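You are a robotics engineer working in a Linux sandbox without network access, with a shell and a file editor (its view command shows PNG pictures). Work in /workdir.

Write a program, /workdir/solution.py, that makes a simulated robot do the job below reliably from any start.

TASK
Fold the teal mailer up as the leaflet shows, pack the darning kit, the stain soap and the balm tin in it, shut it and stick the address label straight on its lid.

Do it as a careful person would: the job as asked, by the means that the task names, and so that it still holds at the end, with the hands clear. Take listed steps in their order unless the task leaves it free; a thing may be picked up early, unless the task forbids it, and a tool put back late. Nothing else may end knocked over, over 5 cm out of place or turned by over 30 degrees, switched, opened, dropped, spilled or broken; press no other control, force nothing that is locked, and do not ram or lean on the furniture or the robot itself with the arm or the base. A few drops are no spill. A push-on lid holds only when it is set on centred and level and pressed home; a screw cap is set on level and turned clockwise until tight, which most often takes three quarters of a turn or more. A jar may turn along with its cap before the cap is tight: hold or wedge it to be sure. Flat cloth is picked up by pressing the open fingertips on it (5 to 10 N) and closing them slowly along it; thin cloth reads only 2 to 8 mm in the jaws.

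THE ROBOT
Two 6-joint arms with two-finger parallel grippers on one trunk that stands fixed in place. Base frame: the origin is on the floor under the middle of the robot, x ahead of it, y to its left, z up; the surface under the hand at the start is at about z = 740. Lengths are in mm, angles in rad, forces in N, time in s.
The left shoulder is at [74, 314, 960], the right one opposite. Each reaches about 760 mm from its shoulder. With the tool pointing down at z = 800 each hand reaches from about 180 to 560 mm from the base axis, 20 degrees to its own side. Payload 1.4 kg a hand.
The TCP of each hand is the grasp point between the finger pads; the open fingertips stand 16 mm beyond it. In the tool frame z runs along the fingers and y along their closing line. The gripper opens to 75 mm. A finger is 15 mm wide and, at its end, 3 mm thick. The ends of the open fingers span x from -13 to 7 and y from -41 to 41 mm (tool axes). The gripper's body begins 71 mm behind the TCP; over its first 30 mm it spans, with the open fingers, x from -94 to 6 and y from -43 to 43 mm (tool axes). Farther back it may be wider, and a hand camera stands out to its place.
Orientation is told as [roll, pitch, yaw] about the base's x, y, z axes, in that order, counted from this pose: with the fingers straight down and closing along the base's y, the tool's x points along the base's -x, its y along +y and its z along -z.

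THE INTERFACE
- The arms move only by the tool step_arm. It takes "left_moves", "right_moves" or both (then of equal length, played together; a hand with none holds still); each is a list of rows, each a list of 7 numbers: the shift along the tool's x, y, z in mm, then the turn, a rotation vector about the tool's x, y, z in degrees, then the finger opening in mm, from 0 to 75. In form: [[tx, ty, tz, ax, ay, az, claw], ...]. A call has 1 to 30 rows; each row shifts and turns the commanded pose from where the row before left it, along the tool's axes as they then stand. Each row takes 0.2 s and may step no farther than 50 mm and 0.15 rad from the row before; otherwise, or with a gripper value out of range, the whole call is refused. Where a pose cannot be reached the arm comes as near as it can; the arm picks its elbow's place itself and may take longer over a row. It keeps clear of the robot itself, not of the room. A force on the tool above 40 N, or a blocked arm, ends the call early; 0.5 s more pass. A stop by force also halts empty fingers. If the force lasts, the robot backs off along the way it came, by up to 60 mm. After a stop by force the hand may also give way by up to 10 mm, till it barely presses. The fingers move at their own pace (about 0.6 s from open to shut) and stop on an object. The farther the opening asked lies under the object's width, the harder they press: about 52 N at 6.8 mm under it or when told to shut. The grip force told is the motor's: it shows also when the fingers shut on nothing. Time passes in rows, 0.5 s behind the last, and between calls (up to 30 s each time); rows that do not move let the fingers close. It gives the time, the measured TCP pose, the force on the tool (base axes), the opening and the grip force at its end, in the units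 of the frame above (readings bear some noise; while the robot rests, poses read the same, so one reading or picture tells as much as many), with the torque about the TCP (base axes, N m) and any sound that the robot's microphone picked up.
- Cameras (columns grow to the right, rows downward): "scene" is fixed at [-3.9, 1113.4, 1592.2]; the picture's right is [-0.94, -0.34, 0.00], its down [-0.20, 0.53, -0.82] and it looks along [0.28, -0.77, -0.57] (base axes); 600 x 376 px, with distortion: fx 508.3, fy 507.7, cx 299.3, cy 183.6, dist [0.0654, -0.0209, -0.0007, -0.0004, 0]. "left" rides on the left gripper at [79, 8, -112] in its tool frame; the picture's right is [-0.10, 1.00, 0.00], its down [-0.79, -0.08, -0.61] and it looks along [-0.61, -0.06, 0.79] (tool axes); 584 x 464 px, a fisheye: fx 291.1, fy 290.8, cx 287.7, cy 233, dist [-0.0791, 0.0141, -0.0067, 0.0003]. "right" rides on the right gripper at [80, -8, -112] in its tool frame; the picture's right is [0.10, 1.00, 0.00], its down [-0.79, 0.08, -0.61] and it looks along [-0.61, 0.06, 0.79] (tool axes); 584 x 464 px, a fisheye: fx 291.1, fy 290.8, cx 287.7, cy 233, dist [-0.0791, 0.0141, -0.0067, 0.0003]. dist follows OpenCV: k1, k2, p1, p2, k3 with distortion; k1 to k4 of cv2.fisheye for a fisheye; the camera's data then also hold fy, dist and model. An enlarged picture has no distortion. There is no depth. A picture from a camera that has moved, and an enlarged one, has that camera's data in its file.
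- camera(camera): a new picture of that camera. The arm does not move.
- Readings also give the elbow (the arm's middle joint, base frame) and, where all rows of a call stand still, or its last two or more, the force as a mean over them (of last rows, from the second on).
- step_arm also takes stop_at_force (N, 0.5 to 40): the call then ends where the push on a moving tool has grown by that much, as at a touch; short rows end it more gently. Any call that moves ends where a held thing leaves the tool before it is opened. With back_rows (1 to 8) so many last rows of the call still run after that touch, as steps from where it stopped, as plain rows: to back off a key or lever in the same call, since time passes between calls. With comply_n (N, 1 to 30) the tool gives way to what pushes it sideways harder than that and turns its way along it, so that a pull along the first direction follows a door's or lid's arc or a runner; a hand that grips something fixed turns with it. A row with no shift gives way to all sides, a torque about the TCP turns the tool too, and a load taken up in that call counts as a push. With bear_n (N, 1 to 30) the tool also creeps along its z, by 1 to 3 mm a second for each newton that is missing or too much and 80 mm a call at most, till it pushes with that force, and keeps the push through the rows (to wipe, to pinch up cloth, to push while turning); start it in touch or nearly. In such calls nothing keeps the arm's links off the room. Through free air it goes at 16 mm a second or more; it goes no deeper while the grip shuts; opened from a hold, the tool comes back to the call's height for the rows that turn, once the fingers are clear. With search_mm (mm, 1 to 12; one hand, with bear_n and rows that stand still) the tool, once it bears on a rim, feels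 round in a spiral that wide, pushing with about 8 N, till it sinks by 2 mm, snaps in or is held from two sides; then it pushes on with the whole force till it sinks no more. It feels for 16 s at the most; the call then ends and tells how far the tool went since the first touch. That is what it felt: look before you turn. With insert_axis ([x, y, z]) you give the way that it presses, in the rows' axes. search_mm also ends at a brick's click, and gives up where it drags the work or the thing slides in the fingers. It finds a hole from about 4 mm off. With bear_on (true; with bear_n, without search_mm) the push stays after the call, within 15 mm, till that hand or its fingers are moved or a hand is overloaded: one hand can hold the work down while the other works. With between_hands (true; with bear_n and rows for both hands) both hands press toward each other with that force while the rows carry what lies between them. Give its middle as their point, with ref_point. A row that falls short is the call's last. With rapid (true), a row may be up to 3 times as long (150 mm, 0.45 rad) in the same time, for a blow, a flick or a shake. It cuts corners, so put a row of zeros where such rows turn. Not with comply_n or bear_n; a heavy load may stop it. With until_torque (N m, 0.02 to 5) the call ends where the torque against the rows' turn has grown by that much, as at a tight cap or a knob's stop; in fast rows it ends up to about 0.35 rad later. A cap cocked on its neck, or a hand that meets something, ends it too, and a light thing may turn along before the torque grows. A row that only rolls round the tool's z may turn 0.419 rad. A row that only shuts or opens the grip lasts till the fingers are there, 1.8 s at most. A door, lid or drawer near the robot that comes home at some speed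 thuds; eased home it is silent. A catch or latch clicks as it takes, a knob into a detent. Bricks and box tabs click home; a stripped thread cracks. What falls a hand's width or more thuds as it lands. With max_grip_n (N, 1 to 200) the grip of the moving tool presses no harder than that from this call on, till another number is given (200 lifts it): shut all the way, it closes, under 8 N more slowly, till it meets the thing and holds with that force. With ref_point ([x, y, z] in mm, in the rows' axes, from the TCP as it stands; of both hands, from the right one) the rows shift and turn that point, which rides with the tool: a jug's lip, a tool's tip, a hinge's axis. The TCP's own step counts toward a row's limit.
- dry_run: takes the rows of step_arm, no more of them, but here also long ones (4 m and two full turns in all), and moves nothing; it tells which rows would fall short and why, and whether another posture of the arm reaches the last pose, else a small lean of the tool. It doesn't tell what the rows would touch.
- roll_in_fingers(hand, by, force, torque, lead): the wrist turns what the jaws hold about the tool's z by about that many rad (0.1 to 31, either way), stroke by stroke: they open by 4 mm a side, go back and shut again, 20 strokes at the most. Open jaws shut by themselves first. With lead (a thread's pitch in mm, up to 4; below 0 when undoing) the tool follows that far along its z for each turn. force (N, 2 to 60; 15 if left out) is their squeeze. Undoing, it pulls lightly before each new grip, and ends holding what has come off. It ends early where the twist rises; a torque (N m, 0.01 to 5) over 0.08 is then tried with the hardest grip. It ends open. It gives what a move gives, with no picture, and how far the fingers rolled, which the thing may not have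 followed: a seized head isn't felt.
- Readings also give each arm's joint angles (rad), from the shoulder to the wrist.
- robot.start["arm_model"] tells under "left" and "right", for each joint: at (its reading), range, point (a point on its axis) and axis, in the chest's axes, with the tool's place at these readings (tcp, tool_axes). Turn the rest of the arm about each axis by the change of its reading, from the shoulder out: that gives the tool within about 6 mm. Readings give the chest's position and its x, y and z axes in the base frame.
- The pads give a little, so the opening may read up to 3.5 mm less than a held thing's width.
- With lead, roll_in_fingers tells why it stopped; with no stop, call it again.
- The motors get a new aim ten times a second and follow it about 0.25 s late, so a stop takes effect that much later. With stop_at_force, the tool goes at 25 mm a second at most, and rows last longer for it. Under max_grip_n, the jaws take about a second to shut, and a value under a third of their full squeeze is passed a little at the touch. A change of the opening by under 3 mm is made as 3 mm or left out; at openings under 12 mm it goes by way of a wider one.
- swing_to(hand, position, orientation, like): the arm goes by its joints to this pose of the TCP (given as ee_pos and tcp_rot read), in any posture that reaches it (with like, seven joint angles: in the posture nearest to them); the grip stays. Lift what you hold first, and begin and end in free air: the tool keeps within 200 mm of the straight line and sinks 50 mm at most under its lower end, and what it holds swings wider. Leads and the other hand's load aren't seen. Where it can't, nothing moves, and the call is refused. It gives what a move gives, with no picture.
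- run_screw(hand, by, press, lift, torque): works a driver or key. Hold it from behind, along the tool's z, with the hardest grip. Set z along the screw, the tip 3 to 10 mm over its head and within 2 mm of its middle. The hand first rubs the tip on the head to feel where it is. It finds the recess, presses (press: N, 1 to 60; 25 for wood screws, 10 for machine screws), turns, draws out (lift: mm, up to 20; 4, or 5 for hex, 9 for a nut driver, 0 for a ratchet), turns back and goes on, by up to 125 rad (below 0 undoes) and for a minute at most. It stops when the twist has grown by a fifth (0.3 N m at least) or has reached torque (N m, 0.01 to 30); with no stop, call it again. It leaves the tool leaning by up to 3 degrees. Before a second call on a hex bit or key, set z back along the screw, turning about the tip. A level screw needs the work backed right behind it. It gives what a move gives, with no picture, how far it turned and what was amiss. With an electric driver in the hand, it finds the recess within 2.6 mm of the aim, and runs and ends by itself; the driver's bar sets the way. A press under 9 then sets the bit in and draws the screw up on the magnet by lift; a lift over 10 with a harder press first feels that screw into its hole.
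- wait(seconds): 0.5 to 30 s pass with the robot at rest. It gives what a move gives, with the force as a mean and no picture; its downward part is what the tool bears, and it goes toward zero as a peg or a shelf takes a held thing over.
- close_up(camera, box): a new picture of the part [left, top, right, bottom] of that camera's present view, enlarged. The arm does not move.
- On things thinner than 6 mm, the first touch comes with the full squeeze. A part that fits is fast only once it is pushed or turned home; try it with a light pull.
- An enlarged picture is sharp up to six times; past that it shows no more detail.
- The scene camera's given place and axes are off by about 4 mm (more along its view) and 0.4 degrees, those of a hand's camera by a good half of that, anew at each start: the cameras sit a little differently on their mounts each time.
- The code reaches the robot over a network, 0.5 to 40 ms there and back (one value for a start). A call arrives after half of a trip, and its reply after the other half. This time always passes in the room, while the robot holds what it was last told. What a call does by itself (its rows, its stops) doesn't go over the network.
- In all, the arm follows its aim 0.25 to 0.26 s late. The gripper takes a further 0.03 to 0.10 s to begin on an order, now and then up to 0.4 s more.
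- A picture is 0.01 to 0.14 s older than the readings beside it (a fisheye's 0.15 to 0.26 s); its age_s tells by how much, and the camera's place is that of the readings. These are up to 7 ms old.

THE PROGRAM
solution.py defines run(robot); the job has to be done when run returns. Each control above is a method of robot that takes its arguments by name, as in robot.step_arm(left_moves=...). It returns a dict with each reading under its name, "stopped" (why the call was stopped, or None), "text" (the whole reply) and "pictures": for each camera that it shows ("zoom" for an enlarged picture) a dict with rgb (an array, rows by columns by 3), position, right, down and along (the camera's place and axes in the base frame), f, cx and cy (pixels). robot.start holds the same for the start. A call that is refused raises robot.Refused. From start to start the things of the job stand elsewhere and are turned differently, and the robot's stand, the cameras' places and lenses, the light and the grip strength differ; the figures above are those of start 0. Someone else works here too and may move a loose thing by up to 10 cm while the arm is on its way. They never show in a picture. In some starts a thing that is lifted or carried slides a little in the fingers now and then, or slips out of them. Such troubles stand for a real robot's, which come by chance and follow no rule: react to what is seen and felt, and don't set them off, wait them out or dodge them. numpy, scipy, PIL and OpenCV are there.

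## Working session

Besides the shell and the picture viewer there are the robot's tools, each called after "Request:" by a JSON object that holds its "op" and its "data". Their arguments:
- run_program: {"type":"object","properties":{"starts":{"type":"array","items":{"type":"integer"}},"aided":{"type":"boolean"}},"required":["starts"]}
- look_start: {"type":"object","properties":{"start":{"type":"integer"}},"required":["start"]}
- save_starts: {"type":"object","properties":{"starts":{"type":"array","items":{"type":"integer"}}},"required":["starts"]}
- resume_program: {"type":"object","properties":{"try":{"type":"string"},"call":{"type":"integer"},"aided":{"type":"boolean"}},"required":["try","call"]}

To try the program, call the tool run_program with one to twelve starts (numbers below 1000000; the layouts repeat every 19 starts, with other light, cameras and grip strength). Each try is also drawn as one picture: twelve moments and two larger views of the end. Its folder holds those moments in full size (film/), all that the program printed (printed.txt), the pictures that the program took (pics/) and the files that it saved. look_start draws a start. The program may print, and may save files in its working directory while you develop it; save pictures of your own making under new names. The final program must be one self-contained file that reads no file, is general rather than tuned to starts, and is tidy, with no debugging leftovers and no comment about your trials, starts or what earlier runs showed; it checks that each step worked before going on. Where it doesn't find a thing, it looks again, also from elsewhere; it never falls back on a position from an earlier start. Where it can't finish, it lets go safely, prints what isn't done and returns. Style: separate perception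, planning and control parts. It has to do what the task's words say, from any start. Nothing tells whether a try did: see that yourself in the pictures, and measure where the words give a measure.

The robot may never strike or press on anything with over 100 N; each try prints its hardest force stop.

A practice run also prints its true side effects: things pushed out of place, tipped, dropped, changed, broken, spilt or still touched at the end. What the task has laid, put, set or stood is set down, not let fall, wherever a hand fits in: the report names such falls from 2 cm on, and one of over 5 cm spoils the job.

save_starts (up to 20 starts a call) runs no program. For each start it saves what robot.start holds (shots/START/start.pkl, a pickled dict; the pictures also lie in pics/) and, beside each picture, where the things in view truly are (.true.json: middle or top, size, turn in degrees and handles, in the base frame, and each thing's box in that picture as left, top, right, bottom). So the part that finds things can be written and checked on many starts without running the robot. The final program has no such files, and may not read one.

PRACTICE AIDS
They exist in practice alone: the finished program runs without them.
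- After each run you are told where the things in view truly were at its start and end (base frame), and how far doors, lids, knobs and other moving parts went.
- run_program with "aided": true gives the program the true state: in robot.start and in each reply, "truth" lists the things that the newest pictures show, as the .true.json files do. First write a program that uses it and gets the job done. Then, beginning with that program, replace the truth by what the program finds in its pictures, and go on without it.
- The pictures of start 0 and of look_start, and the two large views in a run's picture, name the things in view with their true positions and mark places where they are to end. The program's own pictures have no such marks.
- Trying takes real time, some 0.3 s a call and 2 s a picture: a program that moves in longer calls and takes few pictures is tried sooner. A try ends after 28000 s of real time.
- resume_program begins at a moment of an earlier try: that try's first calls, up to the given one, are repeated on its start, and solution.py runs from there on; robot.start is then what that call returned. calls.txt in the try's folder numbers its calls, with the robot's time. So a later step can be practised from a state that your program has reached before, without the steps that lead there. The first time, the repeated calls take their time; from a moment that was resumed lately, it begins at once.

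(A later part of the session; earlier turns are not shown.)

Request:
{"op": "run_program", "data": {"starts": [0,1,2,3], "aided": true}}

```text
start 0: the program ran to its end; ended at 32 s after 22 calls; force stops 0; side effects: none; picture: runs/102_start0/film.png
truly, at the start (base frame, mm): teal mailer middle [302.0, 48.0, 741.0], turned -87.0 degrees; darning kit middle [521.0, 262.0, 748.0], turned 8.0 degrees; teal mailer inside top [306.0, 48.0, 743.0], turned -87.0 degrees; stain soap middle [571.0, 349.0, 748.0], turned -33.0 degrees; balm tin middle [439.0, 378.0, 748.0], turned -126.0 degrees; address label middle [393.0, -392.0, 815.0], turned -81.0 degrees; teal mailer right outer wall middle [308.0, -89.0, 741.0], turned to 0.0 degrees (shut 90.0, open 0.0); teal mailer right front ear middle [211.0, -85.0, 741.0], turned to -0.0 degrees (shut 90.0, open 0.0); teal mailer right wall top middle [310.0, -127.0, 741.0], turned to 0.0 degrees (shut 90.0, open 0.0); teal mailer front wall middle [204.0, 43.0, 741.0], turned to 0.0 degrees (shut 90.0, open 0.0); teal mailer right inner wall middle [311.0, -163.0, 741.0], turned to 0.0 degrees (shut 90.0, open 0.0); teal mailer right back ear middle [404.0, -76.0, 741.0], turned to 0.0 degrees (shut 90.0, open 0.0); teal mailer back wall middle [400.0, 53.0, 741.0], turned to -0.0 degrees (shut 90.0, open 0.0); teal mailer left front ear middle [199.0, 172.0, 741.0], turned to -0.0 degrees (shut 90.0, open 0.0); teal mailer left outer wall middle [295.0, 185.0, 741.0], turned to 0.0 degrees (shut 90.0, open 0.0); teal mailer right lid wing middle [502.0, -60.0, 741.0], turned to 0.0 degrees (shut 90.0, open 0.0)
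truly, at the end (base frame, mm): teal mailer middle [302.0, 48.0, 741.0], turned -87.0 degrees; darning kit middle [521.0, 262.0, 748.0], turned 8.0 degrees; teal mailer inside top [306.0, 48.0, 743.0], turned -87.0 degrees; stain soap middle [571.0, 349.0, 748.0], turned -33.0 degrees; balm tin middle [439.0, 378.0, 748.0], turned -126.0 degrees; address label middle [393.0, -392.0, 815.0], turned -81.0 degrees; teal mailer front wall middle [204.0, 43.0, 741.0], turned to 0.0 degrees (shut 90.0, open 0.0); teal mailer left front ear middle [199.0, 172.0, 741.0], turned to -0.0 degrees (shut 90.0, open 0.0); teal mailer right front ear middle [211.0, -85.0, 741.0], turned to -0.0 degrees (shut 90.0, open 0.0); teal mailer left outer wall middle [295.0, 185.0, 741.0], turned to 0.0 degrees (shut 90.0, open 0.0); label feeder middle [430.0, -386.0, 777.0], turned -81.0 degrees; teal mailer left wall top middle [293.0, 223.0, 741.0], turned to 0.0 degrees (shut 90.0, open 0.0); teal mailer right outer wall middle [308.0, -89.0, 741.0], turned to 0.0 degrees (shut 90.0, open 0.0); teal mailer left inner wall middle [292.0, 259.0, 741.0], turned to 0.0 degrees (shut 90.0, open 0.0); teal mailer back wall middle [400.0, 53.0, 741.0], turned to -0.0 degrees (shut 90.0, open 0.0); teal mailer right wall top middle [310.0, -127.0, 741.0], turned to 0.0 degrees (shut 90.0, open 0.0)
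truly, parts that move: teal mailer right outer wall turns from 90 (shut) to 0 (open) degrees: 0 at the start, 0 to 0 on the way, 0 at the end; teal mailer right front ear turns from 90 (shut) to 0 (open) degrees: -0 at the start, -0 to -0 on the way, -0 at the end; teal mailer right wall top turns from 90 (shut) to 0 (open) degrees: 0 at the start, 0 to 0 on the way, 0 at the end; teal mailer front wall turns from 90 (shut) to 0 (open) degrees: 0 at the start, 0 to 0 on the way, 0 at the end; teal mailer right inner wall turns from 90 (shut) to 0 (open) degrees: 0 at the start, 0 to 0 on the way, 0 at the end; teal mailer right back ear turns from 90 (shut) to 0 (open) degrees: 0 at the start, 0 to 0 on the way, 0 at the end; teal mailer back wall turns from 90 (shut) to 0 (open) degrees: -0 at the start, -0 to -0 on the way, -0 at the end; teal mailer left front ear turns from 90 (shut) to 0 (open) degrees: -0 at the start, -0 to -0 on the way, -0 at the end

start 1: the program ran to its end; ended at 598 s after 274 calls; force stops 0; side effects: cp soap is still touched; picture: runs/102_start1/film.png
truly, at the start (base frame, mm): teal mailer middle [378.0, 95.0, 741.0], turned -81.0 degrees; darning kit middle [455.0, 364.0, 748.0], turned -66.0 degrees; teal mailer inside top [382.0, 96.0, 743.0], turned -81.0 degrees; stain soap middle [536.0, 467.0, 748.0], turned 139.0 degrees; balm tin middle [682.0, 312.0, 748.0], turned -135.0 degrees; address label middle [549.0, -341.0, 815.0], turned -128.0 degrees; teal mailer right front ear middle [303.0, -47.0, 741.0], turned to -0.0 degrees (shut 90.0, open 0.0); teal mailer front wall middle [282.0, 80.0, 741.0], turned to 0.0 degrees (shut 90.0, open 0.0); teal mailer right outer wall middle [400.0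, -40.0, 741.0], turned to 0.0 degrees (shut 90.0, open 0.0); teal mailer right wall top middle [405.0, -77.0, 741.0], turned to 0.0 degrees (shut 90.0, open 0.0); teal mailer left wall top middle [351.0, 268.0, 741.0], turned to 0.0 degrees (shut 90.0, open 0.0); teal mailer left outer wall middle [357.0, 231.0, 741.0], turned to 0.0 degrees (shut 90.0, open 0.0); teal mailer left front ear middle [263.0, 208.0, 741.0], turned to -0.0 degrees (shut 90.0, open 0.0); teal mailer left inner wall middle [345.0, 305.0, 741.0], turned to 0.0 degrees (shut 90.0, open 0.0); teal mailer right inner wall middle [411.0, -114.0, 741.0], turned to 0.0 degrees (shut 90.0, open 0.0); teal mailer left back ear middle [454.0, 238.0, 741.0], turned to 0.0 degrees (shut 90.0, open 0.0)
truly, at the end (base frame, mm): teal mailer middle [393.0, 78.0, 741.0], turned -94.0 degrees; darning kit middle [399.0, 117.0, 751.0], turned -5.0 degrees; teal mailer inside top [397.0, 78.0, 743.0], turned -94.0 degrees; stain soap middle [395.0, 64.0, 768.0], turned 175.0 degrees; address label middle [549.0, -341.0, 815.0], turned -128.0 degrees; teal mailer front wall middle [329.0, 83.0, 775.0], turned to 89.3 degrees (shut 90.0, open 0.0); teal mailer back wall middle [457.0, 73.0, 776.0], turned to 89.4 degrees (shut 90.0, open 0.0); teal mailer right inner wall middle [386.0, -18.0, 776.0], turned to 91.5 degrees (shut 90.0, open 0.0); teal mailer right outer wall middle [385.0, -25.0, 776.0], turned to 89.6 degrees (shut 90.0, open 0.0); teal mailer right wall top middle [386.0, -22.0, 810.0], turned to 87.9 degrees (shut 90.0, open 0.0); teal mailer left inner wall middle [401.0, 174.0, 776.0], turned to 91.4 degrees (shut 90.0, open 0.0); teal mailer lid middle [458.0, 73.0, 872.0], turned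 to 0.3 degrees (shut 90.0, open 0.0); teal mailer left outer wall middle [401.0, 182.0, 776.0], turned to 89.6 degrees (shut 90.0, open 0.0); teal mailer left front ear middle [365.0, 181.0, 775.0], turned to 89.6 degrees (shut 90.0, open 0.0); teal mailer left wall top middle [401.0, 178.0, 810.0], turned to 88.0 degrees (shut 90.0, open 0.0); teal mailer right lid wing middle [449.0, -44.0, 873.0], turned to 0.1 degrees (shut 90.0, open 0.0)
truly, parts that move: teal mailer right front ear turns from 90 (shut) to 0 (open) degrees: -0 at the start, -0 to 148.5 on the way, 89.6 at the end; teal mailer front wall turns from 90 (shut) to 0 (open) degrees: 0 at the start, 0 to 89.3 on the way, 89.3 at the end; teal mailer right outer wall turns from 90 (shut) to 0 (open) degrees: 0 at the start, -4.1 to 90.3 on the way, 89.6 at the end; teal mailer right wall top turns from 90 (shut) to 0 (open) degrees: 0 at the start, 0 to 98.1 on the way, 87.9 at the end; teal mailer left wall top turns from 90 (shut) to 0 (open) degrees: 0 at the start, 0 to 98.5 on the way, 88 at the end; teal mailer left outer wall turns from 90 (shut) to 0 (open) degrees: 0 at the start, -0.1 to 90.3 on the way, 89.6 at the end; teal mailer left front ear turns from 90 (shut) to 0 (open) degrees: -0 at the start, -0 to 156.1 on the way, 89.6 at the end; teal mailer left inner wall turns from 90 (shut) to 0 (open) degrees: 0 at the start, 0 to 111 on the way, 91.4 at the end

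start 2: the program ran to its end; ended at 807 s after 367 calls; force stops 0; side effects: none; picture: runs/102_start2/film.png
truly, at the start (base frame, mm): teal mailer middle [359.0, -86.0, 741.0], turned -110.0 degrees; darning kit middle [420.0, 381.0, 748.0], turned 124.0 degrees; teal mailer inside top [363.0, -87.0, 743.0], turned -110.0 degrees; stain soap middle [612.0, 243.0, 748.0], turned 100.0 degrees; balm tin middle [288.0, 271.0, 748.0], turned 31.0 degrees; address label middle [436.0, -468.0, 815.0], turned -112.0 degrees; teal mailer front wall middle [268.0, -52.0, 741.0], turned to 0.0 degrees (shut 90.0, open 0.0); teal mailer right outer wall middle [311.0, -215.0, 741.0], turned to 0.0 degrees (shut 90.0, open 0.0); teal mailer right front ear middle [224.0, -173.0, 741.0], turned to -0.0 degrees (shut 90.0, open 0.0); teal mailer back wall middle [451.0, -120.0, 741.0], turned to -0.0 degrees (shut 90.0, open 0.0); teal mailer right wall top middle [298.0, -250.0, 741.0], turned to 0.0 degrees (shut 90.0, open 0.0); teal mailer left front ear middle [314.0, 69.0, 741.0], turned to -0.0 degrees (shut 90.0, open 0.0); teal mailer left outer wall middle [407.0, 43.0, 741.0], turned to 0.0 degrees (shut 90.0, open 0.0); teal mailer right back ear middle [405.0, -240.0, 741.0], turned to 0.0 degrees (shut 90.0, open 0.0); teal mailer right inner wall middle [285.0, -284.0, 741.0], turned to 0.0 degrees (shut 90.0, open 0.0); teal mailer left wall top middle [420.0, 78.0, 741.0], turned to 0.0 degrees (shut 90.0, open 0.0)
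truly, at the end (base frame, mm): teal mailer middle [404.0, 35.0, 741.0], turned -93.0 degrees; teal mailer inside top [408.0, 35.0, 743.0], turned -93.0 degrees; stain soap middle [409.0, 33.0, 760.0], turned 178.0 degrees; address label middle [404.0, 41.0, 809.0], turned -93.0 degrees; label feeder middle [471.0, -482.0, 777.0], turned -112.0 degrees; teal mailer left wall top middle [410.0, 135.0, 810.0], turned to 88.4 degrees (shut 90.0, open 0.0); teal mailer left front ear middle [375.0, 137.0, 775.0], turned to 89.6 degrees (shut 90.0, open 0.0); teal mailer left outer wall middle [410.0, 138.0, 776.0], turned to 89.6 degrees (shut 90.0, open 0.0); teal mailer left inner wall middle [410.0, 131.0, 776.0], turned to 91.0 degrees (shut 90.0, open 0.0); teal mailer left lid wing middle [410.0, 121.0, 782.0], turned to 102.5 degrees (shut 90.0, open 0.0); teal mailer left back ear middle [445.0, 133.0, 774.0], turned to 89.6 degrees (shut 90.0, open 0.0); teal mailer right wall top middle [398.0, -65.0, 810.0], turned to 89.1 degrees (shut 90.0, open 0.0); teal mailer right front ear middle [363.0, -63.0, 775.0], turned to 89.6 degrees (shut 90.0, open 0.0); teal mailer right outer wall middle [398.0, -68.0, 776.0], turned to 89.6 degrees (shut 90.0, open 0.0); teal mailer right inner wall middle [398.0, -61.0, 776.0], turned to 90.3 degrees (shut 90.0, open 0.0); teal mailer right lid wing middle [400.0, -51.0, 782.0], turned to 103.2 degrees (shut 90.0, open 0.0)
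truly, parts that move: teal mailer front wall turns from 90 (shut) to 0 (open) degrees: 0 at the start, 0 to 89.5 on the way, 89.4 at the end; teal mailer right outer wall turns from 90 (shut) to 0 (open) degrees: 0 at the start, 0 to 90.4 on the way, 89.6 at the end; teal mailer right front ear turns from 90 (shut) to 0 (open) degrees: -0 at the start, -0 to 152.4 on the way, 89.6 at the end; teal mailer back wall turns from 90 (shut) to 0 (open) degrees: -0 at the start, -0 to 161.8 on the way, 90.9 at the end; teal mailer right wall top turns from 90 (shut) to 0 (open) degrees: 0 at the start, 0 to 98.1 on the way, 89.1 at the end; teal mailer left front ear turns from 90 (shut) to 0 (open) degrees: -0 at the start, -0 to 153 on the way, 89.6 at the end; teal mailer left outer wall turns from 90 (shut) to 0 (open) degrees: 0 at the start, -0.2 to 90.4 on the way, 89.6 at the end; teal mailer right back ear turns from 90 (shut) to 0 (open) degrees: 0 at the start, -76.8 to 150.3 on the way, 89.6 at the end

start 3: the program ran to its end; ended at 43 s after 27 calls; force stops 0; side effects: none; picture: runs/102_start3/film.png
truly, at the start (base frame, mm): teal mailer middle [234.0, -29.0, 741.0], turned -102.0 degrees; darning kit middle [418.0, 192.0, 748.0], turned -132.0 degrees; teal mailer inside top [238.0, -30.0, 743.0], turned -102.0 degrees; stain soap middle [255.0, 275.0, 748.0], turned -137.0 degrees; balm tin middle [379.0, 354.0, 748.0], turned 83.0 degrees; address label middle [465.0, -410.0, 815.0], turned -82.0 degrees; teal mailer back wall middle [331.0, -49.0, 741.0], turned to -0.0 degrees (shut 90.0, open 0.0); teal mailer left inner wall middle [278.0, 178.0, 741.0], turned to 0.0 degrees (shut 90.0, open 0.0); teal mailer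 right outer wall middle [206.0, -163.0, 741.0], turned to 0.0 degrees (shut 90.0, open 0.0); teal mailer left wall top middle [270.0, 142.0, 741.0], turned to 0.0 degrees (shut 90.0, open 0.0); teal mailer right back ear middle [303.0, -175.0, 741.0], turned to 0.0 degrees (shut 90.0, open 0.0); teal mailer front wall middle [139.0, -9.0, 741.0], turned to 0.0 degrees (shut 90.0, open 0.0); teal mailer right wall top middle [198.0, -200.0, 741.0], turned to 0.0 degrees (shut 90.0, open 0.0); teal mailer left outer wall middle [263.0, 106.0, 741.0], turned to 0.0 degrees (shut 90.0, open 0.0); teal mailer lid middle [425.0, -69.0, 741.0], turned to -0.0 degrees (shut 90.0, open 0.0); teal mailer left back ear middle [356.0, 77.0, 741.0], turned to 0.0 degrees (shut 90.0, open 0.0)
truly, at the end (base frame, mm): teal mailer middle [234.0, -29.0, 741.0], turned -102.0 degrees; darning kit middle [418.0, 192.0, 748.0], turned -132.0 degrees; teal mailer inside top [238.0, -30.0, 743.0], turned -102.0 degrees; stain soap middle [255.0, 275.0, 748.0], turned -137.0 degrees; balm tin middle [379.0, 354.0, 748.0], turned 83.0 degrees; address label middle [465.0, -410.0, 815.0], turned -82.0 degrees; teal mailer left front ear middle [166.0, 117.0, 741.0], turned to -0.0 degrees (shut 90.0, open 0.0); teal mailer front wall middle [139.0, -9.0, 741.0], turned to 0.0 degrees (shut 90.0, open 0.0); teal mailer left outer wall middle [263.0, 106.0, 741.0], turned to 0.0 degrees (shut 90.0, open 0.0); teal mailer left wall top middle [270.0, 142.0, 741.0], turned to 0.0 degrees (shut 90.0, open 0.0); teal mailer left inner wall middle [278.0, 178.0, 741.0], turned to 0.0 degrees (shut 90.0, open 0.0); teal mailer left back ear middle [356.0, 77.0, 741.0], turned to 0.0 degrees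 (shut 90.0, open 0.0); teal mailer right inner wall middle [191.0, -236.0, 741.0], turned to 0.0 degrees (shut 90.0, open 0.0); label feeder middle [503.0, -405.0, 777.0], turned -82.0 degrees; teal mailer back wall middle [331.0, -49.0, 741.0], turned to -0.0 degrees (shut 90.0, open 0.0); teal mailer right wall top middle [198.0, -200.0, 741.0], turned to 0.0 degrees (shut 90.0, open 0.0)
truly, parts that move: teal mailer back wall turns from 90 (shut) to 0 (open) degrees: -0 at the start, -0 to -0 on the way, -0 at the end; teal mailer left inner wall turns from 90 (shut) to 0 (open) degrees: 0 at the start, 0 to 0 on the way, 0 at the end; teal mailer right outer wall turns from 90 (shut) to 0 (open) degrees: 0 at the start, 0 to 0 on the way, 0 at the end; teal mailer left wall top turns from 90 (shut) to 0 (open) degrees: 0 at the start, 0 to 0 on the way, 0 at the end; teal mailer right back ear turns from 90 (shut) to 0 (open) degrees: 0 at the start, 0 to 0 on the way, 0 at the end; teal mailer front wall turns from 90 (shut) to 0 (open) degrees: 0 at the start, 0 to 0 on the way, 0 at the end; teal mailer right wall top turns from 90 (shut) to 0 (open) degrees: 0 at the start, 0 to 0 on the way, 0 at the end; teal mailer left outer wall turns from 90 (shut) to 0 (open) degrees: 0 at the start, 0 to 0 on the way, 0 at the end
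```

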